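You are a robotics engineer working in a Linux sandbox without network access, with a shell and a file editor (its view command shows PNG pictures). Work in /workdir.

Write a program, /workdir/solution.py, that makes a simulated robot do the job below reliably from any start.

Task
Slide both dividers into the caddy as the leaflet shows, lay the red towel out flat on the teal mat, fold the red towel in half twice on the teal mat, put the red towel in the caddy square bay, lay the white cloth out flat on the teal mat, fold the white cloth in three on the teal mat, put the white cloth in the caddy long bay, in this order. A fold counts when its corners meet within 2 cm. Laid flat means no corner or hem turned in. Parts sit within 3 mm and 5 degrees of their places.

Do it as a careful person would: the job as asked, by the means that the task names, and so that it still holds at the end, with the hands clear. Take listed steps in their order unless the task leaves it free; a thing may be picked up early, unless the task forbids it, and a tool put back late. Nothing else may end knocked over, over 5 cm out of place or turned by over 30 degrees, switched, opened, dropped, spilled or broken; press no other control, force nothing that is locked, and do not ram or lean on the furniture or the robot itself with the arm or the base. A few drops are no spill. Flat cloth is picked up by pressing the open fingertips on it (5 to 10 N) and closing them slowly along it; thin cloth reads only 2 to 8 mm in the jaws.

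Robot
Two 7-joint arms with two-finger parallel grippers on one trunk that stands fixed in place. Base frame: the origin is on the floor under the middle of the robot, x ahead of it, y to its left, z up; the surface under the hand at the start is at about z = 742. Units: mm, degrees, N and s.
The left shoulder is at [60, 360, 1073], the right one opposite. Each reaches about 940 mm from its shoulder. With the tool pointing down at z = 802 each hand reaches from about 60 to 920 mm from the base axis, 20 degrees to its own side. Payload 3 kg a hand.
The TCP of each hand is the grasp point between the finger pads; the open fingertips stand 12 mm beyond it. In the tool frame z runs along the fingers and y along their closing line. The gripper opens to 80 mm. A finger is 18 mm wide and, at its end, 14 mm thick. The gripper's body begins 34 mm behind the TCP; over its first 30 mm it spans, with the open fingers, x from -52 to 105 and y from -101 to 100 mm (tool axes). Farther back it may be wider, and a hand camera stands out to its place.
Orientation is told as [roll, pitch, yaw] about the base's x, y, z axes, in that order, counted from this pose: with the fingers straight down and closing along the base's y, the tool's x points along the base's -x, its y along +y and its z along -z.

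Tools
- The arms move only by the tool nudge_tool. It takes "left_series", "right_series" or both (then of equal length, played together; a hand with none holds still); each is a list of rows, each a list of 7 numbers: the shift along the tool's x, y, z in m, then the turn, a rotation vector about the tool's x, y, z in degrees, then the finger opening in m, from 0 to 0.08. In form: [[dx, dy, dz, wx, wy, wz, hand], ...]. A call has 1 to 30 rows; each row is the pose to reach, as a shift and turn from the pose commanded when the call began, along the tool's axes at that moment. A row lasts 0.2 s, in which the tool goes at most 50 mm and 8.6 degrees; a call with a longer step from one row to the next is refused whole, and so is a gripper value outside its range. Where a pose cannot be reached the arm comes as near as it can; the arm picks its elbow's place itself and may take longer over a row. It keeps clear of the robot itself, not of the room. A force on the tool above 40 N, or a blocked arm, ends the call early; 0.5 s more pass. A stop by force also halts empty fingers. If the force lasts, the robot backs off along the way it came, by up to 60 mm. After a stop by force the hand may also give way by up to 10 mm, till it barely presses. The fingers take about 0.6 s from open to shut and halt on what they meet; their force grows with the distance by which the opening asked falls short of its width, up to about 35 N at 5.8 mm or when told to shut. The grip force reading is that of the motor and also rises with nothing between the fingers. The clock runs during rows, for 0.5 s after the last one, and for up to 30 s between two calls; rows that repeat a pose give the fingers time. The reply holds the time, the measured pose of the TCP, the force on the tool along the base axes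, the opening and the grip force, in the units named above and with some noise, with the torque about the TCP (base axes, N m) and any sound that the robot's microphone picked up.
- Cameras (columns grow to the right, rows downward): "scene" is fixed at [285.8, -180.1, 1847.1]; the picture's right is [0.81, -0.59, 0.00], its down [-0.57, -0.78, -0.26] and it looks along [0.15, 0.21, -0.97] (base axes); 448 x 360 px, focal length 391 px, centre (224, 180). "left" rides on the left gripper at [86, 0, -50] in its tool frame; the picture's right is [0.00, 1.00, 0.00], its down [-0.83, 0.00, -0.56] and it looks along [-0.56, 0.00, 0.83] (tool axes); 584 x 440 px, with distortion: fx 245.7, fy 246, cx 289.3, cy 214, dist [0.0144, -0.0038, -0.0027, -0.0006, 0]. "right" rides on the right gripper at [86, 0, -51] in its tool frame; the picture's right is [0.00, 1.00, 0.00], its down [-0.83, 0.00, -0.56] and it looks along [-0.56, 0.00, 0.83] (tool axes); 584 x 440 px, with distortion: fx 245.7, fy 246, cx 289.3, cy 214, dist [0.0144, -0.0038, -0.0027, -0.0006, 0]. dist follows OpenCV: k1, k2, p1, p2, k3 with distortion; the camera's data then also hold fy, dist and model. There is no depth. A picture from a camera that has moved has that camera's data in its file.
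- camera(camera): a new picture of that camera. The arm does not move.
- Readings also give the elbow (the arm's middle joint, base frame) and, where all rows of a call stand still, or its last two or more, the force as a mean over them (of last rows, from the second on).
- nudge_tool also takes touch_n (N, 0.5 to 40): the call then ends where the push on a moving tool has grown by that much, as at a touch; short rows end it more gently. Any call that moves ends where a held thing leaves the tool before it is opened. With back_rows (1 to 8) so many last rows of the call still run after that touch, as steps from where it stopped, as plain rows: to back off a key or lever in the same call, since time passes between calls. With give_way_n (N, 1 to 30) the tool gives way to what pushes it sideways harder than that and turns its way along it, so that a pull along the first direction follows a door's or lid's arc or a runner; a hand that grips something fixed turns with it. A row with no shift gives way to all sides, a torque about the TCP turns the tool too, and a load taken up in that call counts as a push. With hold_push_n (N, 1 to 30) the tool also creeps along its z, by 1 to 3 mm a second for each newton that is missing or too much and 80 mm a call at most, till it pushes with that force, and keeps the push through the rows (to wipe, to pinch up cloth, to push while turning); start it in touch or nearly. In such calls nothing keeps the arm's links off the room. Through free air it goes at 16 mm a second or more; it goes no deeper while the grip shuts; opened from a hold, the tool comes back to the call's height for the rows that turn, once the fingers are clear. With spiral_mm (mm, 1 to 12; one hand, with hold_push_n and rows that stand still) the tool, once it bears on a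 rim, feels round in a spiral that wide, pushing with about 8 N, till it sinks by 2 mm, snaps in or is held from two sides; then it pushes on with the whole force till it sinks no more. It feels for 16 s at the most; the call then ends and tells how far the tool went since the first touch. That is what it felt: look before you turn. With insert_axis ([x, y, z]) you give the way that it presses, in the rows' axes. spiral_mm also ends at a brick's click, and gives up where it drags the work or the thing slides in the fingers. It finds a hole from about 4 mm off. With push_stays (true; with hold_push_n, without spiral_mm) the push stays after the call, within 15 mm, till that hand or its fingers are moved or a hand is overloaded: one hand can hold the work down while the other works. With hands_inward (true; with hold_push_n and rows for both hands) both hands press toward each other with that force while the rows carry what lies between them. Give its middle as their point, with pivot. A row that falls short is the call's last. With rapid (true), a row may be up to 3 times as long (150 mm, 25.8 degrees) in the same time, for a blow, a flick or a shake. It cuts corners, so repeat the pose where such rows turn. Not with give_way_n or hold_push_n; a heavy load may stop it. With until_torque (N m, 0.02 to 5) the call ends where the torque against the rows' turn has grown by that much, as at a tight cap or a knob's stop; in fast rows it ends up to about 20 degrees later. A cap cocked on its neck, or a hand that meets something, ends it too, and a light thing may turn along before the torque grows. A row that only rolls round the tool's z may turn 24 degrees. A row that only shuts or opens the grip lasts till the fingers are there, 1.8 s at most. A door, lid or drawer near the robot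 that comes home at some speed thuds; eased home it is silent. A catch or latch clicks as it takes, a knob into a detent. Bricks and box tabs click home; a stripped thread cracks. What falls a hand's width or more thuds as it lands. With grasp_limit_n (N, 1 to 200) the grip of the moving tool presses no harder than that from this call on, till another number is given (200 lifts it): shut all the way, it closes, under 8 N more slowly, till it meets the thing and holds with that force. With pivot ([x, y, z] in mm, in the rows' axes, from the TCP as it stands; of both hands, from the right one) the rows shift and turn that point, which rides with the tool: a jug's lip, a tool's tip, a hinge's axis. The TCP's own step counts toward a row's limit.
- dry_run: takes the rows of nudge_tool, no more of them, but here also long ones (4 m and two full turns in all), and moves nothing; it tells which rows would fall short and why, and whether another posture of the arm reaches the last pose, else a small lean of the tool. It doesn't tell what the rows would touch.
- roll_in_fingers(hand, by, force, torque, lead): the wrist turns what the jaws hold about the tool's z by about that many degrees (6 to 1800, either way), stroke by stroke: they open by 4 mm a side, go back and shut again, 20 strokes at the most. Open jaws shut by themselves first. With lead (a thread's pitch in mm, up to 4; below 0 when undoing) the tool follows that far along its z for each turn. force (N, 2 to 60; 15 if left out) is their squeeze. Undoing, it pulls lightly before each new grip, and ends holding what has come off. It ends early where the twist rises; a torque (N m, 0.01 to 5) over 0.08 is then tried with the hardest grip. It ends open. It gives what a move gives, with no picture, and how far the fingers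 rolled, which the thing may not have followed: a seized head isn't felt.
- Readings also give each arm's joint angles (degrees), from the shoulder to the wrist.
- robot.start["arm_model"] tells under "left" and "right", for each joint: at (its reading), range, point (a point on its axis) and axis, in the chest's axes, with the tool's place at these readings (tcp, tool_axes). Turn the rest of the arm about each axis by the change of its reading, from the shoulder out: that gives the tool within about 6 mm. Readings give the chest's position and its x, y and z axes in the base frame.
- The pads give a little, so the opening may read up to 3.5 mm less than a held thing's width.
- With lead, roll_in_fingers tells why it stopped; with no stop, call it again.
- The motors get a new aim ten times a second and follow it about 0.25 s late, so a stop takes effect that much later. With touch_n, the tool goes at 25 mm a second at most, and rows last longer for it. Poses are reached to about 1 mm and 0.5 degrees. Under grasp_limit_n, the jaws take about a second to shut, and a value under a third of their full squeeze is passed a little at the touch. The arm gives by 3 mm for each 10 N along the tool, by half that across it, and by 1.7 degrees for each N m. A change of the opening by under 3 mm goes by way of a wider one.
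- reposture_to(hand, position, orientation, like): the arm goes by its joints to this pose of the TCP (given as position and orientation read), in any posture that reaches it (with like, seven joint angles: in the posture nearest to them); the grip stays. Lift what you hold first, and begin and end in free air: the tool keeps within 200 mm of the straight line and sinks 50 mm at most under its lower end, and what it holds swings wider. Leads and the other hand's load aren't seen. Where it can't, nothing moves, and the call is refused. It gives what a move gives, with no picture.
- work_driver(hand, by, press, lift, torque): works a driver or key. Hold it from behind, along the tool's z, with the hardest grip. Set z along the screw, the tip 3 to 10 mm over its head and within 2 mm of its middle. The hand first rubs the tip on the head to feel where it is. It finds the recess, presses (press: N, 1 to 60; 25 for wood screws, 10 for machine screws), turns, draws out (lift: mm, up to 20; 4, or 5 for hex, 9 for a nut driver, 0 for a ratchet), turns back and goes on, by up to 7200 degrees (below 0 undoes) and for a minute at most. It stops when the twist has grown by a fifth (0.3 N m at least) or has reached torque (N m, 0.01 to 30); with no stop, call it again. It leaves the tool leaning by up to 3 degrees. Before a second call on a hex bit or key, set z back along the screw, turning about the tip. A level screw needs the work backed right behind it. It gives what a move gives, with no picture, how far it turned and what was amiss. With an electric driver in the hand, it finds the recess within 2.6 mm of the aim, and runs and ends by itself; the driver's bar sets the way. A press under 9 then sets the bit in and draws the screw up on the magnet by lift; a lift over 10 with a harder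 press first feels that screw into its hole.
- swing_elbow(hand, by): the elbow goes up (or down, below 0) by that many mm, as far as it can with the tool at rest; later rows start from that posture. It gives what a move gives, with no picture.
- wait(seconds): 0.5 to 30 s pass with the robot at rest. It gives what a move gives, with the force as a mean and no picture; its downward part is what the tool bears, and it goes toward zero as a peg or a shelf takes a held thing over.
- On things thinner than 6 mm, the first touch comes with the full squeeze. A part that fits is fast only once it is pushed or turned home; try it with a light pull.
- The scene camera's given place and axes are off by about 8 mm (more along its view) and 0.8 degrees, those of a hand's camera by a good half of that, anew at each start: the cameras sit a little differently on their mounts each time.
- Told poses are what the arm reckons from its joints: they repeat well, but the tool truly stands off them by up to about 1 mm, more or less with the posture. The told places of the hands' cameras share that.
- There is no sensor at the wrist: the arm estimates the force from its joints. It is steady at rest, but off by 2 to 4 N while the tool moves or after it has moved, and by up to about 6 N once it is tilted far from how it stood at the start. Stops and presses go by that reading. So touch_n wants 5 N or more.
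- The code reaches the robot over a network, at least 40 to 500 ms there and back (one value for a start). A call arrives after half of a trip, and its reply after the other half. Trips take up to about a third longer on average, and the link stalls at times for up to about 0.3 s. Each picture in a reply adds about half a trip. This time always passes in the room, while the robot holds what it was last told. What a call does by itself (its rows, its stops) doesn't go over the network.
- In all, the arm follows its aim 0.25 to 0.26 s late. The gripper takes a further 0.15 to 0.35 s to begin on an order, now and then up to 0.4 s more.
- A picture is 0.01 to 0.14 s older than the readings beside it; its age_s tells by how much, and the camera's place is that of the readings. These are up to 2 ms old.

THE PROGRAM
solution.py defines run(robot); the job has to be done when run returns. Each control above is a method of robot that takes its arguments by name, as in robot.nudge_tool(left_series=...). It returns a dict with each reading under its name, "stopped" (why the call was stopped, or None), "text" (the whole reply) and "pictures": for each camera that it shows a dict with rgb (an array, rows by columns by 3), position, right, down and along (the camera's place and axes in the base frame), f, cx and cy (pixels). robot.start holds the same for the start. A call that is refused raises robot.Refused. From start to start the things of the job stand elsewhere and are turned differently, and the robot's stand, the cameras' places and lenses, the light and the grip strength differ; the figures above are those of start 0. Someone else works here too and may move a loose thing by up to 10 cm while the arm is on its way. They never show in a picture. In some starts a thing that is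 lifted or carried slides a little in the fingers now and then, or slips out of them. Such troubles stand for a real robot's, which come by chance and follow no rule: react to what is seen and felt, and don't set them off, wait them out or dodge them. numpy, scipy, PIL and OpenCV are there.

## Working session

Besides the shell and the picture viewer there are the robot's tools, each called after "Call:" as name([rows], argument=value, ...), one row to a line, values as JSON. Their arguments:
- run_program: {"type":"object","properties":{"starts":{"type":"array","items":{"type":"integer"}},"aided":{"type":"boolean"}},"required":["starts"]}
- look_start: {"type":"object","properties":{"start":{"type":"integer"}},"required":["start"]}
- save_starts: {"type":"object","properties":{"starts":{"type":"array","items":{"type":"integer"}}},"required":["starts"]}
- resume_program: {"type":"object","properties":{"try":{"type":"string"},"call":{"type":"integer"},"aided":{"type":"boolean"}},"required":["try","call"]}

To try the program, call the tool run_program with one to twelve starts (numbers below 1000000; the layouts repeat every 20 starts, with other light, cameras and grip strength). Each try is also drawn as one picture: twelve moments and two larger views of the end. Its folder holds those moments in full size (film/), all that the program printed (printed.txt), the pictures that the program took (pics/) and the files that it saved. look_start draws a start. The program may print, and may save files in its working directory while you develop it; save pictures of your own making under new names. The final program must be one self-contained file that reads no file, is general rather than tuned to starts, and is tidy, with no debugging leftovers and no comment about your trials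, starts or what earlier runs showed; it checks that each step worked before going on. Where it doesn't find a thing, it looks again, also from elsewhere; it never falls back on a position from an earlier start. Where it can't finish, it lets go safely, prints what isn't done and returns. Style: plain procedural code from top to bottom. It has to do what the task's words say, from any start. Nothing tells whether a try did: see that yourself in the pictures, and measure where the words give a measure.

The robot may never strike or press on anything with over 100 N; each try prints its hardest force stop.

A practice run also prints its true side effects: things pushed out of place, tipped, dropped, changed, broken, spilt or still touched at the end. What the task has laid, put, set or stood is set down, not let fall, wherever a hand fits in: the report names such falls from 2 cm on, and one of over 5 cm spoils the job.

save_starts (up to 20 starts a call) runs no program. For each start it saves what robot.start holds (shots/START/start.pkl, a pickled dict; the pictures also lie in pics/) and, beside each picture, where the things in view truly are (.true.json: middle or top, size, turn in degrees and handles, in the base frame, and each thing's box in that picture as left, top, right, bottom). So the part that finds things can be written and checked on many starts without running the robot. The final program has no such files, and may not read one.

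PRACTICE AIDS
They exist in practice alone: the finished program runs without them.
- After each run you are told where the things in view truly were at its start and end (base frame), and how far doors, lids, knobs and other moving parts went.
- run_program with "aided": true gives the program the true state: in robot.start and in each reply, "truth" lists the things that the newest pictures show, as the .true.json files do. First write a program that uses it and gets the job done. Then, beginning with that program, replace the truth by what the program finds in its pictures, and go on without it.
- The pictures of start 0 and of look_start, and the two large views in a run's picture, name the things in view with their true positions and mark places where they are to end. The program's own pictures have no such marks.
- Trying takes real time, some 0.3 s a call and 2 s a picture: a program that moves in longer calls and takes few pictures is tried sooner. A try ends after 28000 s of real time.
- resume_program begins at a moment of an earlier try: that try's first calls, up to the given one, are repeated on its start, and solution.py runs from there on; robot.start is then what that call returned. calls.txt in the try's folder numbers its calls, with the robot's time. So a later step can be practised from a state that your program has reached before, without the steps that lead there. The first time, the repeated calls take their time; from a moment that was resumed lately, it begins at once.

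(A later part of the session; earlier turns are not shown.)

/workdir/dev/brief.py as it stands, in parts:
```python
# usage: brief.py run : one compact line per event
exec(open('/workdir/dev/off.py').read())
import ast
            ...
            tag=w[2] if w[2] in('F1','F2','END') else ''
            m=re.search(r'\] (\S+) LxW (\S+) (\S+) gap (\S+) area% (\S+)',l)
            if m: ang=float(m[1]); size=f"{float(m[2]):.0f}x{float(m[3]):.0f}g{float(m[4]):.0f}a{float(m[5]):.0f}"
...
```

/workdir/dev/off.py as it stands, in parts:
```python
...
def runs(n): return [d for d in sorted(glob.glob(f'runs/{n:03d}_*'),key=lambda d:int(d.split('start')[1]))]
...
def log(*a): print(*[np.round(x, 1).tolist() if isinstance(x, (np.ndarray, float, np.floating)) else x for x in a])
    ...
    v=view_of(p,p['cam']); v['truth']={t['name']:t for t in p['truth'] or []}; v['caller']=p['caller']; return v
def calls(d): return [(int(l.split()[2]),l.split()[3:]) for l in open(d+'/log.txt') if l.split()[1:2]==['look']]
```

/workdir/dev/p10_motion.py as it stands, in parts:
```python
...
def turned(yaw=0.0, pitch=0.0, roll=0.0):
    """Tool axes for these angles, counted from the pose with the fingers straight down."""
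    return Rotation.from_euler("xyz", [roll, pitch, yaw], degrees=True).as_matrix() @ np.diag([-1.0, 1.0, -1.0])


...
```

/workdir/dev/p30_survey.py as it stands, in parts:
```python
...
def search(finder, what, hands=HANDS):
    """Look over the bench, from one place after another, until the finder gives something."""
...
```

View /workdir/v/a.png

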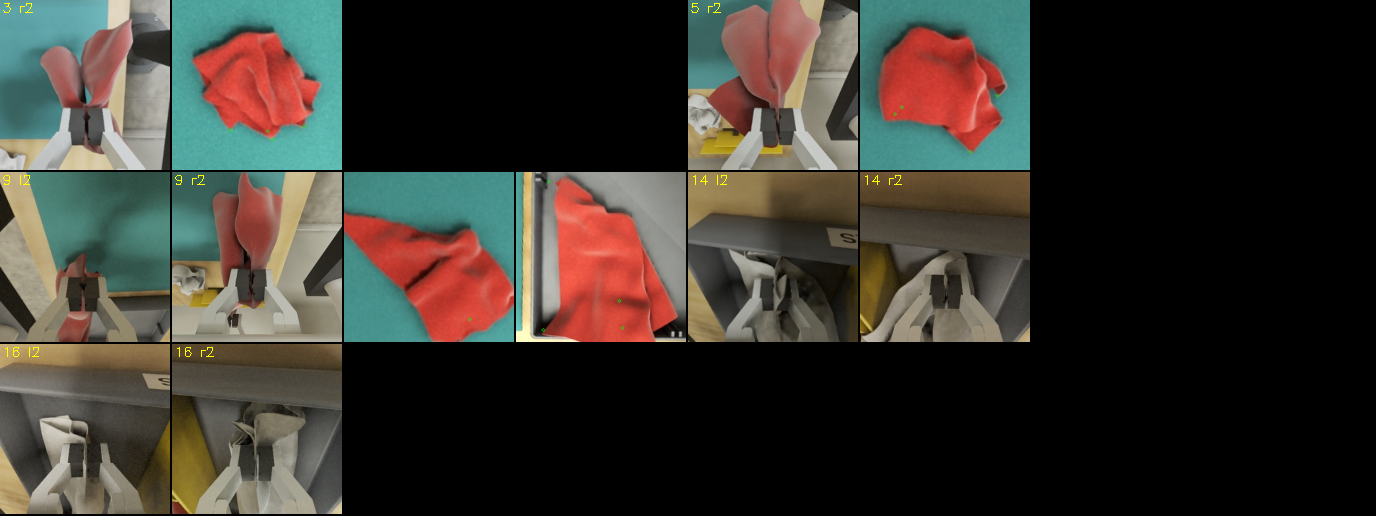

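```bash
cd /workdir; head -c 1500 runs/032_start0/calls.txt; echo; tail -8 runs/032_start0/calls.txt | cut -c1-400; cat > /tmp/pn.py <<'E'
import glob,re,ast,numpy as np
exec(open('/workdir/dev/off.py').read())
rows=[]
for n in (26,27,30,31,32):
  for d in runs(n):
    L=open(d+'/log.txt').read().split('\n'); j=0; col=''
    for i,l in enumerate(L):
        if ' VAR ' in l: col=l.split()[2]; steady="'steady': 1" in l
        if ' JOLT ' in l: j+=1
        if ' CLOTH ' in l: j=0; area=re.search(r'area% (\S+)',l); tag=l.split()[3]
        if ' pinched ' in l and col:
            r=[m for m in L[i:] if ' raised ' in m][0].split(); 
            hs=re.findall(r'([lr]): (\[.*?\]) (\[.*?\]) F(\[.*?\]) w(\S+) g(\S+)',l)
            if r[-1]=='face' and len(hs)==2 and area and float(area[1])>84:
                o=[]
                for k,h in enumerate(hs):
                    p,e,F=map(ast.literal_eval,h[1:4]); R=turned(e[2],e[1],e[0])
                    o.append(f"{h[0]} {p[0]:.0f},{p[1]:.0f},{p[2]:.1f} roll{np.degrees(R[2,1]*np.sign(R[0,1])):5.1f} F{F[0]:5.1f}{F[1]:5.1f}{F[2]:5.1f} w{h[4]:>4} g{h[5]:>4} ->{r[2+k]:>4}")
                print(d[5:].replace('_start','/').ljust(7),col[0],'S' if steady else ' ',j,' | '.join(o),'MISS' if float(r[2])<1 else '')
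            j=0
E
python3 /tmp/pn.py
```

```text
1 2.8 s reposture_to
2 6.8 s nudge_tool
3 9.5 s nudge_tool
4 11.6 s nudge_tool
5 13.3 s nudge_tool
6 16.8 s nudge_tool
7 17.3 s camera
8 23.0 s nudge_tool
9 23.4 s camera
10 27.3 s nudge_tool
11 27.7 s camera
12 30.4 s nudge_tool
13 30.8 s camera
14 33.9 s reposture_to
15 35.4 s nudge_tool
16 35.8 s camera
17 39.6 s reposture_to
18 42.9 s reposture_to
19 44.4 s nudge_tool
20 47.9 s nudge_tool
21 50.2 s nudge_tool
22 60.2 s nudge_tool
23 61.3 s nudge_tool
24 63.5 s nudge_tool
25 66.4 s nudge_tool
26 67.6 s swing_elbow
27 70.1 s nudge_tool
28 71.7 s swing_elbow
29 73.8 s nudge_tool
30 76.4 s nudge_tool
31 77.7 s swing_elbow
32 79.5 s nudge_tool
33 80.9 s swing_elbow
34 84.8 s nudge_tool
35 86.1 s nudge_tool
36 88.8 s nudge_tool
37 93.5 s nudge_tool
38 95.2 s nudge_tool
39 99.4 s nudge_tool
40 101.7 s nudge_tool
41 103.9 s nudge_tool
42 105.4 s nudge_tool
43 108.8 s reposture_to
44 110.4 s nudge_tool
45 113.9 s reposture_to
46 115.4 s nudge_tool
47 115.8 s camera
48 119.8 s reposture_to
49 122.8 s reposture_to
50 124.8 s nudge_tool
51 126.7 s nudge_tool
52 129.1 s nudge_tool
53 133.8 s nudge_tool
54 135.0 s nudge_tool
55 137.1 s nudge_tool
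56 139.2 s nudge_tool
57 140.9 s nudge_tool
58 142.4 s nudge_tool
59 144.0 s nudge_tool
60 145.3 s nudge_tool
61 147.1 s nudge_tool
62 148.4 s nudge_tool
63 150.9 s nudge_tool
64 155.4 s nudge_tool
65 158.4 s nudge_tool
66 159.5 s nudge_tool
67 162.3 s nudge_tool
68 163.6 s nudge_tool
69 166.5 s reposture_to
70 167.8 s nudge_tool
71 170.6 s re
87 208.2 s nudge_tool
88 210.7 s nudge_tool
89 216.2 s nudge_tool
90 217.2 s nudge_tool
91 219.3 s nudge_tool
92 221.4 s nudge_tool
93 223.0 s nudge_tool
94 225.3 s nudge_tool
026/0   r   0 l 509,166,756.8 roll -0.0 F -1.8 -1.1  6.0 w 7.2 g27.7 -> 6.8 | r 510,-61,756.8 roll  0.0 F  2.8  2.5  7.2 w 2.2 g34.7 -> 2.2 
026/2   r   1 l 510,172,757.1 roll  0.3 F -1.2  0.1  8.6 w 0.0 g18.3 -> 0.0 | r 512,-54,756.7 roll -0.0 F -1.2  0.8  9.5 w 2.5 g24.0 -> 2.5 MISS
026/4   r   0 l 503,160,757.7 roll  0.3 F  3.2  0.2  4.8 w 2.5 g26.7 -> 2.5 | r 506,-66,757.2 roll -0.1 F -1.0 -0.6  9.1 w 8.0 g21.8 -> 2.2 
026/5   w   0 l 559,161,756.7 roll  0.1 F  0.4  1.2  9.0 w 4.8 g 3.0 -> 2.0 | r 560,-58,756.7 roll -0.0 F -0.2  0.5  8.1 w 5.2 g 3.2 -> 1.8 
026/6   r   0 l 504,157,757.4 roll  0.0 F  1.0  0.9  4.3 w 2.4 g38.1 -> 2.4 | r 504,-66,756.2 roll  0.2 F  0.3  0.0  9.5 w 2.1 g 6.1 -> 2.1 
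026/9   w   0 l 551,164,756.7 roll  0.4 F -0.9  1.0  9.5 w 2.3 g 6.0 -> 2.3 | r 551,-60,756.5 roll -0.0 F  1.1  0.9  9.2 w 2.6 g 3.9 -> 2.4 
026/11  w   0 l 536,156,757.5 roll  0.0 F -0.7  0.6 10.2 w 0.0 g25.8 -> 0.0 | r 538,-52,756.3 roll  0.4 F  1.0 -0.2  9.1 w 1.7 g32.7 -> 1.7 MISS
026/12  r   0 l 511,178,757.6 roll  0.0 F -2.2  2.4  8.8 w 7.0 g26.1 -> 2.2 | r 501,-42,756.4 roll  0.2 F -1.1  3.5  7.8 w 2.2 g30.9 -> 2.2 
027/0   r   1 l 502,168,757.0 roll  0.0 F -0.3 -3.6  1.2 w 2.2 g 7.2 -> 2.2 | r 503,-58,757.0 roll -0.0 F -0.8  1.3 10.0 w 2.6 g18.0 -> 2.6 
027/0   w   0 l 556,146,756.2 roll  0.2 F  1.2 -0.5  8.0 w 2.0 g34.8 -> 2.0 | r 545,-57,756.7 roll  0.2 F -1.3  1.7  7.4 w 1.8 g34.6 -> 1.8 
027/2   r   0 l 511,166,757.2 roll  0.2 F -0.1 -0.2  5.7 w 2.5 g24.0 -> 2.5 | r 514,-57,756.6 roll  0.2 F -0.1  1.8 10.1 w 2.5 g24.0 -> 2.5 
027/2   w   0 l 551,162,756.9 roll  0.1 F -2.2 -2.2  8.2 w 2.5 g 4.0 -> 2.5 | r 548,-58,756.3 roll -0.2 F -0.1  0.2  7.8 w 2.2 g 8.2 -> 1.8 
027/3   r   0 l 514,164,757.0 roll  0.1 F -1.1 -1.2  2.4 w 2.9 g 7.3 -> 2.9 | r 509,-62,756.7 roll  0.0 F  2.4 -0.2  7.9 w 2.7 g13.9 -> 2.7 
027/3   w   0 l 555,161,756.6 roll  0.2 F  0.3 -1.9 10.7 w 2.2 g26.8 -> 2.2 | r 559,-61,756.3 roll  0.0 F -1.7  1.6 10.2 w 2.2 g27.3 -> 2.2 
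027/4   r   1 l 505,166,757.4 roll -0.1 F  1.4  2.4  7.2 w 0.0 g21.3 -> 0.0 | r 511,-57,756.9 roll  0.3 F  0.4  0.2  7.5 w 2.5 g27.1 -> 2.5 MISS
027/4   w   0 l 549,176,757.2 roll  0.2 F -2.2  0.8  9.3 w 1.0 g 1.7 -> 0.2 | r 548,-43,756.8 roll  0.3 F  0.3 -0.2  8.2 w 8.8 g19.4 -> 1.8 MISS
027/5   r   1 l 513,162,756.9 roll  0.1 F  0.2  0.1  8.8 w 0.0 g17.6 -> 0.0 | r 513,-61,756.7 roll  0.2 F -0.7  0.8  8.0 w 3.0 g 3.8 -> 3.0 MISS
027/5   w   1 l 543,155,756.7 roll  0.2 F -3.0 -0.2  7.4 w 5.5 g 2.6 -> 2.0 | r 548,-59,756.4 roll  0.1 F  1.6  0.5  7.6 w 2.0 g 3.8 -> 2.0 
027/6   r   1 l 512,163,757.2 roll  0.3 F -1.5  0.9  9.2 w 0.0 g29.4 -> 0.0 | r 512,-64,756.2 roll  0.2 F -0.3  0.8  9.5 w 2.4 g37.7 -> 2.4 MISS
027/6   w   0 l 550,156,756.9 roll  0.4 F -1.3 -1.6  6.0 w 2.1 g22.0 -> 2.1 | r 544,-63,755.9 roll  0.1 F -2.2  0.3 11.1 w 1.8 g17.2 -> 1.8 
027/9   r   0 l 504,168,757.4 roll  0.2 F -0.3 -1.0  8.0 w 2.5 g24.0 -> 2.5 | r 507,-56,756.7 roll  0.2 F  2.1 -1.1  9.7 w 2.6 g24.5 -> 2.6 
027/9   w   0 l 552,166,756.8 roll  0.2 F -1.3 -0.5  7.8 w 2.1 g24.0 -> 2.1 | r 550,-57,756.3 roll  0.1 F  2.0  1.0  7.3 w 1.6 g23.6 -> 1.6 
027/10  r   1 l 512,173,756.8 roll  0.2 F -0.1  0.6  4.8 w 2.3 g30.6 -> 2.3 | r 526,-50,756.8 roll  0.4 F  0.4 -0.5  7.7 w 2.5 g30.8 -> 2.5 
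027/11  r   0 l 505,174,757.7 roll  0.0 F  0.5  0.5  9.0 w 2.3 g32.8 -> 2.3 | r 525,-49,756.4 roll  0.3 F  1.0  0.6  8.2 w 2.3 g33.2 -> 2.3 
027/11  w   1 l 545,160,757.7 roll  0.0 F -3.4 -0.2  8.2 w 0.0 g25.7 -> 0.0 | r 548,-58,756.3 roll  0.2 F -0.2 -0.3  8.1 w 1.7 g32.7 -> 1.7 MISS
027/12  r   1 l 507,168,755.9 roll  0.2 F -1.6  0.6  8.9 w 2.4 g31.0 -> 2.4 | r 503,-56,756.4 roll -0.0 F -0.1  3.6  8.9 w 2.6 g16.2 -> 2.6 
027/12  w   1 l 550,160,755.7 roll  0.3 F  0.2  0.1  7.3 w 7.0 g26.4 -> 1.9 | r 538,-58,756.0 roll  0.1 F -0.9  1.9  8.7 w 1.8 g30.2 -> 1.8 
027/14  r   1 l 501,169,756.5 roll  0.2 F -1.4 -1.2  9.0 w 2.8 g 5.5 -> 2.8 | r 514,-54,756.8 roll  0.2 F  0.2  0.6  6.9 w 3.0 g 5.3 -> 2.8 
027/14  w   0 l 548,157,756.1 roll  0.1 F -4.1 -1.6  8.9 w 2.2 g 6.6 -> 2.2 | r 548,-59,756.8 roll  0.1 F -1.7 -0.9  8.7 w 2.0 g 5.0 -> 2.0 
027/16  r   0 l 503,168,756.9 roll  0.0 F -0.4 -1.3  7.4 w 2.6 g14.9 -> 2.6 | r 510,-55,756.6 roll  0.1 F -2.7 -2.2 12.4 w 2.6 g31.9 -> 2.2 
027/16  w   1 l 544,145,756.6 roll  0.2 F -0.8 -1.4  7.0 w 0.0 g24.9 -> 0.0 | r 548,-71,756.4 roll  0.1 F -2.1 -0.6  8.5 w 1.5 g31.9 -> 1.5 MISS
030/0   r   0 l 503,168,756.6 roll  0.0 F -1.6 -0.9  6.9 w 2.4 g34.9 -> 2.4 | r 500,-57,757.0 roll  0.1 F  0.9  1.2  7.6 w 2.4 g34.5 -> 2.4 
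030/2   r   0 l 512,165,757.1 roll  0.1 F -2.0  0.7  6.6 w 0.0 g 0.1 -> 0.0 | r 511,-61,756.6 roll -0.2 F -1.3  0.1  8.9 w 2.9 g 6.4 -> 2.9 MISS
030/3   r   1 l 508,166,757.0 roll  0.0 F -1.2 -0.6  6.8 w 2.9 g 5.8 -> 2.9 | r 507,-58,756.6 roll -0.0 F -0.6  1.6  7.8 w 2.9 g 8.3 -> 2.9 
030/4   r   1 l 507,165,757.4 roll  0.2 F  0.3 -1.8  3.7 w 0.0 g21.3 -> 0.0 | r 510,-60,757.1 roll  0.0 F -1.2 -1.9  8.8 w 2.5 g27.1 -> 2.5 MISS
030/5   r   2 l 504,165,757.1 roll  0.1 F -1.1  0.3  6.6 w 2.5 g23.0 -> 2.5 | r 504,-55,756.7 roll  0.1 F -1.0 -1.2  7.7 w 2.5 g22.7 -> 2.5 
030/6   r   0 l 508,164,757.4 roll  0.3 F -2.3  0.6  8.2 w 2.4 g23.2 -> 2.4 | r 506,-62,756.3 roll  0.0 F -1.4  2.4  7.1 w 2.4 g17.7 -> 2.4 
030/10  r   0 l 529,177,756.7 roll  0.2 F -1.7  1.1  8.1 w 7.1 g28.2 -> 6.9 | r 516,-47,756.7 roll -0.1 F -2.6 -0.9  9.3 w 2.7 g 8.4 -> 2.7 
030/11  r   0 l 504,165,758.1 roll  0.3 F  0.8  1.5  9.3 w 2.6 g 9.8 -> 2.6 | r 507,-58,756.4 roll  0.2 F  0.6 -0.6  8.6 w 2.6 g17.5 -> 2.6 
030/12  r   0 l 528,180,756.5 roll  0.2 F -2.5 -0.2  7.3 w 7.7 g24.5 -> 2.2 | r 517,-44,756.2 roll -0.3 F -2.1  2.2  8.6 w 2.6 g31.3 -> 2.6 
030/14  r   1 l 508,165,756.6 roll -0.1 F -0.7 -2.8  6.2 w 2.4 g25.1 -> 2.4 | r 507,-58,757.1 roll -0.1 F  1.2  0.3  6.2 w 2.4 g25.4 -> 2.4 
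030/16  r   0 l 513,170,757.2 roll  0.0 F -4.2  0.4 11.0 w 7.8 g24.5 -> 2.2 | r 517,-51,756.7 roll  0.2 F -1.2  0.2  7.1 w 2.6 g10.8 -> 2.6 
031/0   r   1 l 497,158,756.8 roll -0.1 F -1.9 -2.9  7.7 w 6.4 g27.7 -> 1.8 | r 502,-64,757.2 roll  0.4 F  0.4  0.8  7.1 w 3.6 g35.5 -> 3.2 
031/2   r   1 l 521,177,757.1 roll -0.0 F -1.8  1.6  6.7 w 2.9 g 4.0 -> 2.9 | r 525,-48,756.7 roll -0.1 F -0.2 -0.6  8.2 w 4.0 g 7.3 -> 2.9 
031/2   w   0 l 566,169,757.2 roll  0.6 F -1.4  0.5 10.5 w 3.6 g 3.6 -> 2.2 | r 558,-52,756.4 roll -0.3 F -5.7  0.6  8.8 w 6.1 g 6.7 -> 2.2 
031/3   r   2 l 503,169,756.8 roll  0.1 F -0.9  0.3  4.6 w 2.9 g 8.5 -> 2.9 | r 498,-56,756.7 roll -0.1 F -1.9  1.0  6.7 w 3.1 g 6.1 -> 2.9 
031/3   w   0 l 563,157,756.6 roll  0.1 F -2.0  0.0  9.4 w 2.5 g 5.8 -> 2.3 | r 578,-42,756.1 roll -0.1 F  0.0  0.3  8.9 w 3.2 g 6.4 -> 2.9 
031/4   r   1 l 500,166,757.7 roll  0.1 F -1.5  1.3 11.0 w 2.5 g27.5 -> 2.5 | r 504,-58,757.0 roll  0.3 F  2.7 -1.0  7.2 w 2.5 g27.0 -> 2.5 
031/5   r   0 l 498,170,757.4 roll  0.1 F  0.5 -1.3  0.9 w 2.5 g23.3 -> 2.5 | r 502,-56,756.7 roll  0.1 F -1.4 -1.3  9.0 w 4.5 g 5.2 -> 2.5 
031/5   w   0 l 544,163,756.8 roll  0.1 F -3.0  1.3 11.8 w 2.8 g 3.8 -> 2.5 | r 546,-58,756.7 roll -0.0 F  2.5  1.3  8.0 w 5.0 g 4.1 -> 2.0 
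031/6   r   1 l 528,167,757.4 roll  0.1 F -2.7  2.6  6.7 w 2.4 g38.0 -> 2.4 | r 523,-56,756.1 roll  0.0 F -2.3  0.6  8.5 w 2.7 g19.1 -> 2.7 
031/6   w   2 l 554,159,757.0 roll  0.1 F -1.1 -0.7  7.9 w 2.1 g38.2 -> 2.1 | r 547,-62,755.9 roll  0.2 F -1.6  0.5  8.0 w 2.1 g37.7 -> 2.1 
031/9   r   0 l 529,159,757.1 roll  0.2 F -3.3 -1.3  8.4 w 3.9 g 2.9 -> 2.5 | r 527,-62,756.7 roll  0.4 F  2.0 -0.7  9.1 w 3.5 g10.7 -> 2.8 
031/9   w   0 l 570,165,756.9 roll  0.3 F  0.3 -1.1  8.1 w 2.1 g24.5 -> 2.1 | r 575,-55,756.4 roll  0.1 F  2.9 -1.3 10.1 w 2.1 g24.0 -> 2.1 
031/10  r   1 l 503,164,756.8 roll  0.2 F -3.0 -0.5  7.9 w 2.7 g10.9 -> 2.7 | r 498,-60,756.8 roll  0.0 F -2.2  1.7  8.5 w 5.5 g 6.0 -> 2.5 
031/10  w   0 l 566,172,756.7 roll  0.3 F  0.1  0.8  8.4 w 2.1 g31.3 -> 2.1 | r 564,-49,756.5 roll  0.3 F -0.8 -0.1 10.4 w 2.7 g 5.7 -> 2.5 
031/11  r   2 l 514,174,758.1 roll  0.0 F  0.5  1.9  3.4 w 2.6 g10.3 -> 2.6 | r 507,-47,757.2 roll  0.3 F  4.1  2.0  6.7 w 4.0 g 4.7 -> 3.6 
031/11  w   0 l 549,158,757.7 roll -0.1 F -2.0 -0.4  9.0 w 2.3 g 6.1 -> 2.3 | r 544,-60,756.4 roll  0.3 F  2.6 -0.4  8.3 w 3.0 g 5.0 -> 2.3 
031/12  r   2 l 497,168,756.1 roll -0.1 F -2.9  1.2  7.3 w 2.4 g30.5 -> 2.4 | r 499,-54,756.4 roll  0.2 F  0.9  4.0  7.0 w 2.9 g12.4 -> 2.9 
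031/14  r   0 l 504,166,756.6 roll -0.1 F  0.6 -3.0  5.2 w 2.8 g 6.6 -> 2.8 | r 501,-57,756.8 roll -0.1 F -1.4  0.2  8.7 w 4.8 g 5.1 -> 2.6 
031/14  w   0 l 545,162,756.2 roll -0.1 F -2.4 -1.5  7.0 w 2.0 g25.0 -> 2.0 | r 539,-59,756.6 roll  0.3 F -4.1 -0.5  9.3 w 2.4 g 4.8 -> 2.4 
031/16  r   2 l 498,178,757.1 roll  0.2 F -2.3 -0.4  6.8 w 2.6 g19.8 -> 2.6 | r 487,-43,756.7 roll  0.1 F -1.5 -1.4  6.6 w 2.6 g15.3 -> 2.6 
031/16  w   0 l 555,141,756.8 roll  0.0 F -1.9 -0.7  9.7 w 1.9 g31.6 -> 1.9 | r 553,-66,756.4 roll  0.1 F  1.0  0.4  7.4 w 1.9 g32.4 -> 1.9 
032/0   r   0 l 507,171,756.4 roll -0.1 F -0.3 -0.6  9.6 w 0.0 g27.1 -> 0.0 | r 504,-56,756.9 roll  0.2 F -1.1  1.2  9.2 w 2.6 g23.1 -> 2.6 MISS
032/2   r S 5 l 512,165,757.6 roll  0.0 F  0.2 -1.2  0.1 w 0.0 g18.7 -> 0.0 | r 507,-58,757.0 roll -0.1 F -1.0  1.5 -0.9 w 2.5 g23.6 -> 2.5 MISS
032/3   r S 1 l 523,149,756.7 roll  0.4 F -0.5 -1.7  9.4 w 2.5 g27.3 -> 2.5 | r 531,-73,756.6 roll -0.0 F  0.8  3.4  8.9 w 2.3 g26.9 -> 2.3 
032/5   r S 1 l 504,168,757.2 roll -0.1 F  0.4 -0.2  1.3 w 2.5 g23.6 -> 2.5 | r 503,-58,757.3 roll -0.0 F  0.5  1.5 -0.6 w 2.5 g22.8 -> 2.5 
032/6   r S 0 l 531,165,757.7 roll  0.0 F -4.8  2.3 10.6 w 7.2 g21.2 -> 1.8 | r 530,-56,756.1 roll  0.1 F -1.8  1.9  8.0 w 2.4 g37.6 -> 2.4 
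032/9   r   0 l 506,168,757.0 roll  0.2 F -0.5  0.5  9.1 w 1.9 g 1.9 -> 0.9 | r 508,-56,756.5 roll -0.3 F  0.9  1.0  9.3 w 2.9 g 5.3 -> 2.8 MISS
032/10  r S 1 l 506,164,756.8 roll  0.0 F -3.6  4.6 14.0 w 2.5 g30.6 -> 2.3 | r 508,-60,756.7 roll  0.2 F  1.1 -1.2 10.3 w 2.5 g30.7 -> 2.5 
032/11  r S 0 l 527,168,757.6 roll  0.1 F -0.8  1.0 10.2 w 0.0 g25.3 -> 0.0 | r 528,-53,756.6 roll -0.1 F -0.1  0.1  7.5 w 2.3 g33.1 -> 2.3 MISS
032/12  w   0 l 573,161,755.8 roll  0.0 F -0.4 -0.4  8.3 w 0.0 g23.9 -> 0.0 | r 578,-59,756.0 roll  0.2 F -3.4  1.1  8.0 w 1.8 g31.1 -> 1.8 MISS
032/14  w S 0 l 545,159,756.1 roll  0.2 F -1.2 -1.2  9.7 w 2.0 g25.2 -> 2.0 | r 546,-57,756.7 roll  0.1 F -1.0 -1.9 12.9 w 1.6 g24.6 -> 1.6 
032/16  w S 1 l 566,145,756.8 roll -0.1 F -1.4 -2.3  7.3 w 2.2 g16.6 -> 2.2 | r 572,-52,756.5 roll  0.1 F -4.5 -0.6  7.2 w 1.9 g14.4 -> 1.9 
```

```bash
cd /workdir; python3 dev/brief.py 30 | grep -v "^  white" | grep -v "L\[" | sed 's/\[1[0-9x]*g.*100%\]//' | cut -c1-230; grep -n -A32 "^def fold_again" dev/old_p60_i.txt; grep -h JOLT runs/03*/log.txt runs/027*/log.txt | grep -o "([a-z]* hand)" | sort | uniq -c
```

```text
0 
  red{bite:(34,28,36,30),hover:(2,3.0,4,6.0),extra:0,most:7,tilt:10,foldh:16,fall:1,wide2:50.0,hands:2}  (2.4 2.4) 
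   far-near [[-4,0],[2,1]] F1 269x131g11a48 miss [ 9 12] flat[3 5] G98.1 (2.2) (1.8) 
   F2 152x133g18a26 max 170/170 [[-12,-12,16],[-4,1,11],[0,0,1],[152,31,23]] top 776.0 G98.8 (4.0) (3.2) STOP: short of its path (row 1 steps farther than a row can; nothing  FAILED a hand fell short of its path (row 1 steps farth
2 
  red{bite:(34,34,36,30),hover:(2,3.0,4,6.0),extra:0,most:7,tilt:10,foldh:16,fall:1,wide2:50.0,hands:2}  (0.0 2.9) (2.5) 
   far-near [[-2,-32],[4,0]] F1 271x129g12a48 miss [14 33] flat[ 4 33] G98.6 (2.9) (1.8) 
   F2 141x138g18a24 max 153/151 [[4,29,17],[2,19,13],[0,0,1],[149,25,26]] top 784.0 G98.7 (4.3) (2.2) 
   END  max 69/69 [[-16,-3,12],[18,14,17],[0,0,3],[52,-14,7]] top 776.0
3 
  red{bite:(34,24,36,38),hover:(2,3.4,4,6.0),extra:8,most:7,tilt:10,foldh:16,fall:1,wide2:50.0,hands:1}  j (2.9 2.9) 
   far-near [[-7,0],[0,-2]] F1 269x134g10a49 miss [ 8 11] flat[2 8] G98.3 (2.0) (2.0) 
   F2 138x135g14a24 max 162/160 [[10,31,34],[2,28,3],[0,0,1],[160,8,28]] top 782.0 (12.1) 
   END  max 255/255 [[0,0,-1],[35,70,1],[10,-11,17],[153,-156,13]] top 805.0
4 
  red{bite:(34,30,36,38),hover:(2,2.4,4,6.0),extra:0,most:4,tilt:10,foldh:16,fall:1,wide2:50.0,hands:2}  j (0.0 2.5) (2.8) 
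   far-near [[-42,-53],[1,-5]] F1 267x129g20a46 miss [ 8 69] flat[ 6 68] G88.8 (1.8) (0.0) (0.0) (2.2) 
   F2 162x135g24a28 max 195/194 [[20,22,6],[-6,1,6],[0,0,1],[187,18,28]] top 778.0 G98.1 (3.2) (0.0) (0.0) (0.0) FAILED the fingers did not catch the cloth
5 STOP:row 9 (left hand): the force on the tool passed its limit at 40  
  red{bite:(34,28,36,30),hover:(2,3.0,4,6.0),extra:0,most:7,tilt:0,foldh:10,fall:1,wide2:56.0,hands:2}  j j (2.5 2.5) 
   far-near [[-6,-2],[-12,10]] F1 268x135g13a49 miss [10 23] flat[ 7 16] G96.7 (2.2) (2.5) 
   F2 136x126g20a22 max 150/149 [[8,19,41],[9,17,13],[0,0,1],[148,14,24]] top 783.0 G95.8 (6.0) (4.5) 
   END  max 155/152 [[0,0,3],[40,21,13],[24,10,3],[130,-78,36]] top 779.0
6 
  red{bite:(34,34,36,30),hover:(2,3.0,4,6.0),extra:0,most:7,tilt:0,foldh:10,fall:1,wide2:56.0,hands:1}  (2.4 2.4) 
   far-near [[-9,-3],[-4,-2]] F1 270x134g13a49 miss [ 6 12] flat[ 5 10] G97.4 (3.0) (3.0) 
   F2 136x130g12a24 max 23/23 [[-6,9,13],[0,0,1],[0,-6,1],[11,-6,12]] top 773.0 (3.6) 
   END  max 36/35 [[-4,-5,17],[-5,-5,5],[0,0,3],[13,-33,11]] top 776.0
9 
  red{bite:(34,24,36,38),hover:(2,3.4,4,6.0),extra:8,most:7,tilt:0,foldh:10,fall:1,wide2:56.0,hands:2} [156x153g23a28 31%] LAY (3.1 3.9) [266x187g64a53 57%] LAY (12.3 3.0) [275x196g30a67 71%] FETCH (2.5) [255x193g75a48 51%] LAY (2
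10 
  red{bite:(34,30,36,38),hover:(2,2.4,4,6.0),extra:0,most:4,tilt:0,foldh:10,fall:1,wide2:56.0,hands:2}  (6.9 2.7) 
   far-near [[-5,0],[-4,2]] F1 267x135g23a46 miss [ 7 13] flat[5 6] G90.3 (2.3) (7.3) 
   F2 137x123g17a23 max 133/130 [[14,31,18],[7,18,4],[0,0,1],[130,11,25]] top 782.0 G102.7 (8.4) (2.9) 
   END  max 50/50 [[0,0,3],[36,34,3],[47,16,3],[19,10,9]] top 775.0
11 
  red{bite:(34,28,36,30),hover:(2,3.0,4,6.0),extra:0,most:7,tilt:22,foldh:18,fall:0,wide2:24.0,hands:1}  (2.6 2.6) 
   far-near [[-8,0],[-5,-1]] F1 268x133g13a49 miss [ 6 10] flat[6 8] G96.1 (2.0) (3.6) 
   F2 135x133g18a24 max 30/30 [[-1,2,3],[0,0,1],[-7,-27,3],[10,-4,9]] top 775.0 (4.3) 
   END  max 36/36 [[0,0,3],[4,-4,3],[1,-20,3],[30,2,5]] top 780.0
12 
  red{bite:(34,34,36,30),hover:(2,3.0,4,6.0),extra:0,most:7,tilt:22,foldh:18,fall:0,wide2:24.0,hands:2}  (2.2 2.6) 
   far-near [[-9,-6],[-1,-2]] F1 268x134g14a48 miss [ 4 16] flat[ 3 11] G99.4 (2.2) (3.2) 
   F2 134x133g10a24 max 27/26 [[0,0,1],[0,12,3],[2,9,1],[14,22,7]] top 767.0 G99.8 (5.0) (3.0) STOP:row 2 (left hand): the arm was blocked (arm near the other arm); FAILED stopped in row 2 (left hand): the arm was blocked (arm nea
14 
  red{bite:(34,24,36,38),hover:(2,3.4,4,6.0),extra:8,most:7,tilt:22,foldh:18,fall:0,wide2:24.0,hands:2}  j (2.4 2.4) 
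   far-near [[-2,-7],[-1,-1]] F1 266x136g12a48 miss [2 9] flat[2 8] G99.6 (2.4) (3.6) 
   F2 142x136g17a26 max 34/33 [[-17,-28,4],[0,0,1],[0,-19,1],[4,-2,9]] top 775.0 G102.3 (11.6) (4.4) STOP: short of its path (row 1 steps farther than a row can; nothing  FAILED a hand fell short of its path (row 1 steps farther t
16 STOP:row 18 (left hand): the held thing left the tool; the commanded  
  red{bite:(34,30,36,38),hover:(2,2.4,4,6.0),extra:0,most:4,tilt:22,foldh:18,fall:0,wide2:24.0,hands:1}  (2.2 2.6) 
   far-near [[-8,-11],[-1,-1]] F1 263x129g11a46 miss [ 2 15] flat[ 2 14] G94.8 (2.2) (3.0) 
   F2 134x133g18a24 max 136/133 [[-7,-9,2],[1,13,2],[0,0,1],[119,33,29]] top 774.0 (4.4) 
   END  max 132/129 [[2,4,12],[15,4,11],[0,0,3],[108,-70,30]] top 775.0
439:def fold_again(cloth):
440-    """Take the far end of the doubled cloth by both corners and lay it on the near end."""
441-    ahead, left = cloth_axes(cloth, SLANT)
442-    grips = far_edge_grips(cloth, SLANT, 2, TUNE["insets"])
443-    pinch_pair(grips)
444-    goals, gap = {}, np.linalg.norm(grips["left"]["end"] - grips["right"]["end"])
445-    for (hand, grip), inset in zip(grips.items(), TUNE["insets"]):
446-        end = end_spot(cloth, -ahead, SIDE[hand] * left, inset) + (grip["bite"] - TUNE["over"]) * ahead
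447-        reach, goals[hand] = np.linalg.norm(end - grip["end"]) / 2, []
448-        for share, height, lean in ((0.12, 0.33 * reach, 0.2), (0.35, 0.58 * reach, 0.6), (0.55, 0.6 * reach, 0.9),
449-                                    (0.8, max(0.33 * reach + 8, TUNE["foldh"] + 8), 1), (0.97, TUNE["foldh"] + 4, 1), (1, TUNE["foldh"], 1)):
450-            pose = leaning(upright(hand, heading(ahead) - 90 * SIDE[hand], gap), -ahead, lean * TUNE["tilt"])
451-            goals[hand].append((at(grip["end"] + share * (end - grip["end"]), STATE["mat"]["z"] + height) - TIP * pose[:, 2], pose))
452-    carry({hand: points[:3] for hand, points in goals.items()}, step=16.0, rest=1)
453-    show("mid"); [shot(h, "m_%04d_%s2" % (STATE["reading"]["time"], h[0])) for h in HANDS]; tshow("red towel", "hang")  #D
454-    carry({hand: points[3:] for hand, points in goals.items()}, step=16.0, rest=1)
455-    show("fold2"); [shot(h, "t_%04d_%s2" % (STATE["reading"]["time"], h[0])) for h in HANDS]; tshow("red towel", "hang")  #D
456-    if TUNE["fall"]:
457-        drop_edge(HANDS, -ahead, TUNE["wide2"])
458-    release(HANDS, TUNE["wide2"])
459-    return cloth["middle"] - CLOTH_SIDE / 4 * ahead
460-
461-
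462-def fold_in_three(cloth):
463-    """Pinch a crease a third of the way in from the far hem and draw it over to the near hem."""
464-    ahead, left = cloth_axes(cloth)
465-    spots = {hand: crease_spot(cloth, SIDE[hand] * left, -ahead, TUNE["zshare"]) for hand in HANDS}
466-    pinch({hand: face_grip(spots[hand][0], upright(hand, heading(ahead) - 90 * SIDE[hand])) for hand in HANDS})
467-    carry({hand: [(over_mat(spots[hand][1] + (20 - TUNE["zover"] + back) * ahead, height),)
468-                  for back, height in ((130, 30), (75, 42), (25, 24), (0, 8))] for hand in HANDS}, step=16.0, rest=1)
469-    release(HANDS)
470-    return cloth["middle"] - CLOTH_SIDE / 3 * ahead
471-
    123 (left hand)
     27 (right hand)
```

```bash
cd /workdir; grep -h JOLT runs/032_start6/log.txt runs/032_start10/log.txt runs/032_start2/log.txt | cut -c1-520 | head -8;  grep -h JOLT runs/03[012]*/log.txt runs/027*/log.txt | grep "right hand" | cut -c1-200 | head -12; grep -h JOLT runs/03[012]*/log.txt runs/027*/log.txt | sed 's/.*stopped in//' | cut -c20- | sort | uniq -c | sort -rn | head -5 | cut -c1-400
```

```text
[50|69] JOLT l: [417.7, 366.1, 756.1] [0.7, 0.1, -87.7] F[-1.7, -0.3, -0.7] w5.4 g0.4 r: [422.7, 256.2, 755.5] [-0.4, -13.2, 92.0] F[0.0, 1.9, 2.1] w4.8 g5.5 stopped in row 17 (right hand): the held thing left the tool; the commanded pose is now the measured one
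[230|449] JOLT l: [465.0, 100.2, 756.8] [0.1, -0.3, -45.1] F[-0.3, 0.8, -1.1] w43.5 g0.0 r: [553.1, 12.8, 757.3] [0.0, -12.9, 136.3] F[-1.0, 1.4, 4.2] w43.5 g0.0 stopped in row 7 (left hand): the force on the tool passed its limit at 40 N (the readings are from after the stop); the commanded pose is now the measured one
[233|458] JOLT l: [465.0, 100.7, 756.7] [0.0, -0.1, -45.1] F[-1.7, 0.5, 1.4] w38.4 g0.0 r: [553.1, 12.7, 757.1] [-0.1, -12.7, 136.3] F[0.3, 3.3, 2.5] w38.4 g0.0 stopped in row 8 (left hand): the force on the tool passed its limit at 40 N (the readings are from after the stop); the commanded pose is now the measured one
[235|464] JOLT l: [465.2, 100.4, 756.7] [0.0, -0.3, -45.2] F[0.0, 1.8, 0.2] w43.8 g0.1 r: [552.9, 12.6, 757.3] [0.1, -13.1, 136.2] F[-2.8, 1.2, 2.0] w44.4 g0.0 stopped in row 7 (left hand): the force on the tool passed its limit at 40 N (the readings are from after the stop); the commanded pose is now the measured one
[238|474] JOLT l: [464.8, 100.6, 756.9] [0.0, -0.1, -45.1] F[-0.2, 2.1, -0.3] w37.8 g0.0 r: [553.0, 12.7, 757.2] [-0.2, -13.0, 136.3] F[-2.8, 1.6, 1.7] w38.4 g0.2 stopped in row 8 (left hand): the force on the tool passed its limit at 40 N (the readings are from after the stop); the commanded pose is now the measured one
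[240|480] JOLT l: [464.9, 100.5, 756.6] [0.0, -0.2, -45.2] F[-0.6, 0.6, 0.7] w42.3 g0.0 r: [552.5, 12.7, 757.3] [-0.2, -13.0, 136.3] F[-1.5, -0.3, 3.6] w44.1 g0.0 stopped in row 5 (left hand): the force on the tool passed its limit at 40 N (the readings are from after the stop); the commanded pose is now the measured one
[205|359] JOLT l: [505.3, 164.0, 757.3] [-0.1, 7.6, -91.1] F[-0.6, 0.2, -1.7] w2.9 g4.7 r: [508.4, -59.4, 757.1] [0.2, 7.0, 89.2] F[0.3, -0.9, 1.9] w2.7 g6.4 stopped in row 18 (left hand): the force on the tool passed its limit at 40 N (the readings are from after the stop); the commanded pose is now the measured one
[272|480] JOLT l: [480.3, 88.5, 757.2] [0.0, -8.3, -43.0] F[0.2, -0.1, 3.0] w44.1 g0.1 r: [555.5, 12.9, 757.5] [-0.2, -8.0, 137.5] F[-1.1, -1.2, 1.9] w43.5 g0.0 stopped in row 7 (left hand): the force on the tool passed its limit at 40 N (the readings are from after the stop); the commanded pose is now the measured one
[95|145] JOLT l: [415.8, 366.1, 755.2] [-0.1, -0.4, -86.9] F[-0.2, -0.2, 1.5] w8.0 g0.1 r: [423.2, 261.9, 757.3] [-0.3, -13.0, 92.8] F[-0.7, 0.5, 1.1] w8.5 g1.3 stopped in row 15 (right hand): the hel
[95|136] JOLT l: [416.0, 364.8, 755.3] [0.1, 0.0, -87.3] F[-2.1, -3.2, 2.3] w4.0 g0.1 r: [424.5, 262.4, 757.0] [-0.8, -13.0, 92.7] F[-0.3, -1.1, -0.1] w5.0 g2.0 stopped in row 16 (right hand): the hel
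[229|443] JOLT l: [508.2, 165.0, 756.8] [0.1, 8.0, -90.9] F[-2.2, -2.9, -0.1] w4.4 g0.0 r: [507.0, -57.2, 757.4] [0.0, 6.8, 89.4] F[0.1, 0.4, 0.9] w4.8 g0.1 stopped in row 16 (right hand): the held th
[253|488] JOLT l: [506.8, 164.7, 757.8] [0.1, 7.8, -89.8] F[0.5, -0.7, 0.0] w4.0 g0.1 r: [509.9, -60.0, 757.4] [0.0, 6.7, 90.6] F[1.5, 0.3, 1.4] w3.8 g0.5 stopped in row 16 (right hand): the held thin
[553|1051] JOLT l: [410.4, 165.5, 755.5] [2.1, -0.1, -92.3] F[0.5, -0.9, 0.8] w0.0 g0.1 r: [403.3, -29.2, 756.0] [-2.3, 0.1, 88.0] F[-0.9, 0.3, 2.1] w2.0 g35.4 stopped in row 12 (right hand): the forc
[250|431] JOLT l: [513.6, 174.8, 758.0] [0.1, 7.6, -93.1] F[0.0, 0.1, 2.4] w51.5 g0.1 r: [504.6, -48.7, 756.8] [0.0, 7.1, 87.2] F[0.0, -0.1, 2.2] w51.2 g0.1 stopped in row 8 (right hand): the held thi
[253|439] JOLT l: [514.0, 174.7, 758.0] [0.0, 7.8, -93.1] F[0.7, 0.1, 2.6] w51.2 g0.3 r: [506.2, -48.7, 756.6] [0.1, 6.9, 86.9] F[0.5, -0.3, 1.7] w50.8 g0.0 stopped in row 7 (right hand): the held thi
[246|456] JOLT l: [496.6, 178.7, 757.1] [0.2, 7.9, -93.1] F[-0.8, 0.3, 7.3] w10.4 g0.8 r: [487.2, -43.7, 756.7] [-0.3, 6.6, 86.9] F[-1.4, -2.6, 4.8] w10.7 g0.5 stopped in row 18 (right hand): the held
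[249|466] JOLT l: [499.1, 178.3, 757.1] [0.0, 8.0, -93.1] F[-0.9, -0.5, 1.9] w2.6 g18.3 r: [486.9, -43.2, 756.9] [0.4, 7.0, 87.2] F[-0.4, 0.1, 1.6] w3.3 g0.1 stopped in row 9 (right hand): the held th
[477|959] JOLT l: [396.4, 158.1, 755.6] [2.4, 0.3, -82.9] F[-0.3, -0.9, 3.3] w11.8 g1.0 r: [424.5, -67.8, 755.2] [-2.1, -0.3, 97.2] F[-2.7, -2.7, 10.2] w11.5 g0.1 stopped in row 14 (right hand): the f
[479|967] JOLT l: [402.0, 158.2, 755.6] [2.5, 0.0, -82.6] F[-0.4, -0.9, 1.9] w1.9 g6.2 r: [429.1, -65.0, 755.4] [-2.5, 0.1, 97.4] F[-0.4, 1.4, 0.5] w2.2 g6.4 stopped in row 10 (right hand): the force 
[218|402] JOLT l: [528.8, 167.5, 757.4] [0.1, 7.6, -90.9] F[0.4, -0.3, 0.5] w22.5 g0.0 r: [523.0, -56.4, 756.2] [0.1, 6.6, 88.8] F[-1.1, -0.4, 4.9] w21.6 g0.0 stopped in row 19 (right hand): the held 
     76  the force on the tool passed its limit at 40 N (the readings are from after the stop); the commanded pose is now the measured one
     33 : the force on the tool passed its limit at 40 N (the readings are from after the stop); the commanded pose is now the measured one
     20 : the held thing left the tool; the commanded pose is now the measured one
     12 ): the held thing left the tool; the commanded pose is now the measured one
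      6 ): the force on the tool passed its limit at 40 N (the readings are from after the stop); the commanded pose is now the measured one
```

```bash
cd /workdir; cat > /tmp/pj.py <<'E'
import glob,re,ast,collections
exec(open('/workdir/dev/off.py').read())
S=collections.defaultdict(lambda:[0,0,0])
for n in range(21,33):
  for d in runs(n):
    if not os.path.exists(d+'/log.txt'): continue
    L=open(d+'/log.txt').read().split('\n'); J=set()
    for i,l in enumerate(L):
        if ' JOLT ' in l and '40 N' in l:
            m=re.search(r'\((l|r)\w+ hand\)',l)
            if m: J.add(m[1])
        if ' CLOTH ' in l: J=set()
        if ' pinched ' in l:
            r=[m for m in L[i:] if ' raised ' in m]
            if not r: continue
            r=r[0].split()
            hs=re.findall(r'([lr]): (\[.*?\]) (\[.*?\]) F(\[.*?\]) w(\S+) g(\S+)',l)
            for k,h in enumerate(hs):
                p=ast.literal_eval(h[1]); 
                key=(h[0],int(round(p[0]/50)*50),int(round(p[1]/75)*75))
                try: w=float(r[2+k])
                except: continue
                S[key][0]+=1; S[key][1]+=h[0] in J; S[key][2]+=w<1
            J=set()
for h in 'lr':
    print(h,'n/jolt/miss; columns y',list(range(375,-151,-75)))
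    for x in range(700,349,-50): print(x,*[('%d/%d/%d'%tuple(S[h,x,y]) if S[h,x,y][0] else '.').rjust(10) for y in range(375,-151,-75)])
E
python3 /tmp/pj.py
```

```text
l n/jolt/miss; columns y [375, 300, 225, 150, 75, 0, -75, -150]
700          .      6/0/0    34/0/29          .      2/0/0          .          .          .
650          .     48/0/0      6/0/0     12/0/2      4/0/3          .          .          .
600      1/0/0          .      1/0/0     48/0/0      1/0/0      2/0/0      2/0/0          .
550      5/0/0     18/0/1      3/0/0   134/0/36     13/0/0      7/0/0      1/0/0          .
500      7/0/0     19/0/0      4/1/1   81/12/11     14/1/1      4/0/1          .          .
450      1/0/0     23/0/0          .    45/27/2    21/13/6          .          .          .
400     73/0/0      1/1/0      8/4/2    26/18/4      2/0/0      2/0/0          .          .
350          .          .          .          .          .          .          .          .
r n/jolt/miss; columns y [375, 300, 225, 150, 75, 0, -75, -150]
700          .          .          .          .          .          .          .          .
650          .          .          .          .     23/0/4      4/0/0      8/0/0          .
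600          .          .          .      1/0/0     12/0/0      8/0/0     44/0/1          .
550          .          .     39/0/5     13/0/0      2/0/0     29/0/5     37/1/0          .
500          .          .      2/0/0      1/0/0      1/0/0     26/1/1     55/3/2          .
450          .      4/0/0      3/0/0      5/0/0      3/0/1     21/1/2    96/17/3          .
400          .     21/0/0     45/0/0          .          .      8/2/1     12/3/0          .
350          .          .          .          .          .          .      1/0/0          .
```

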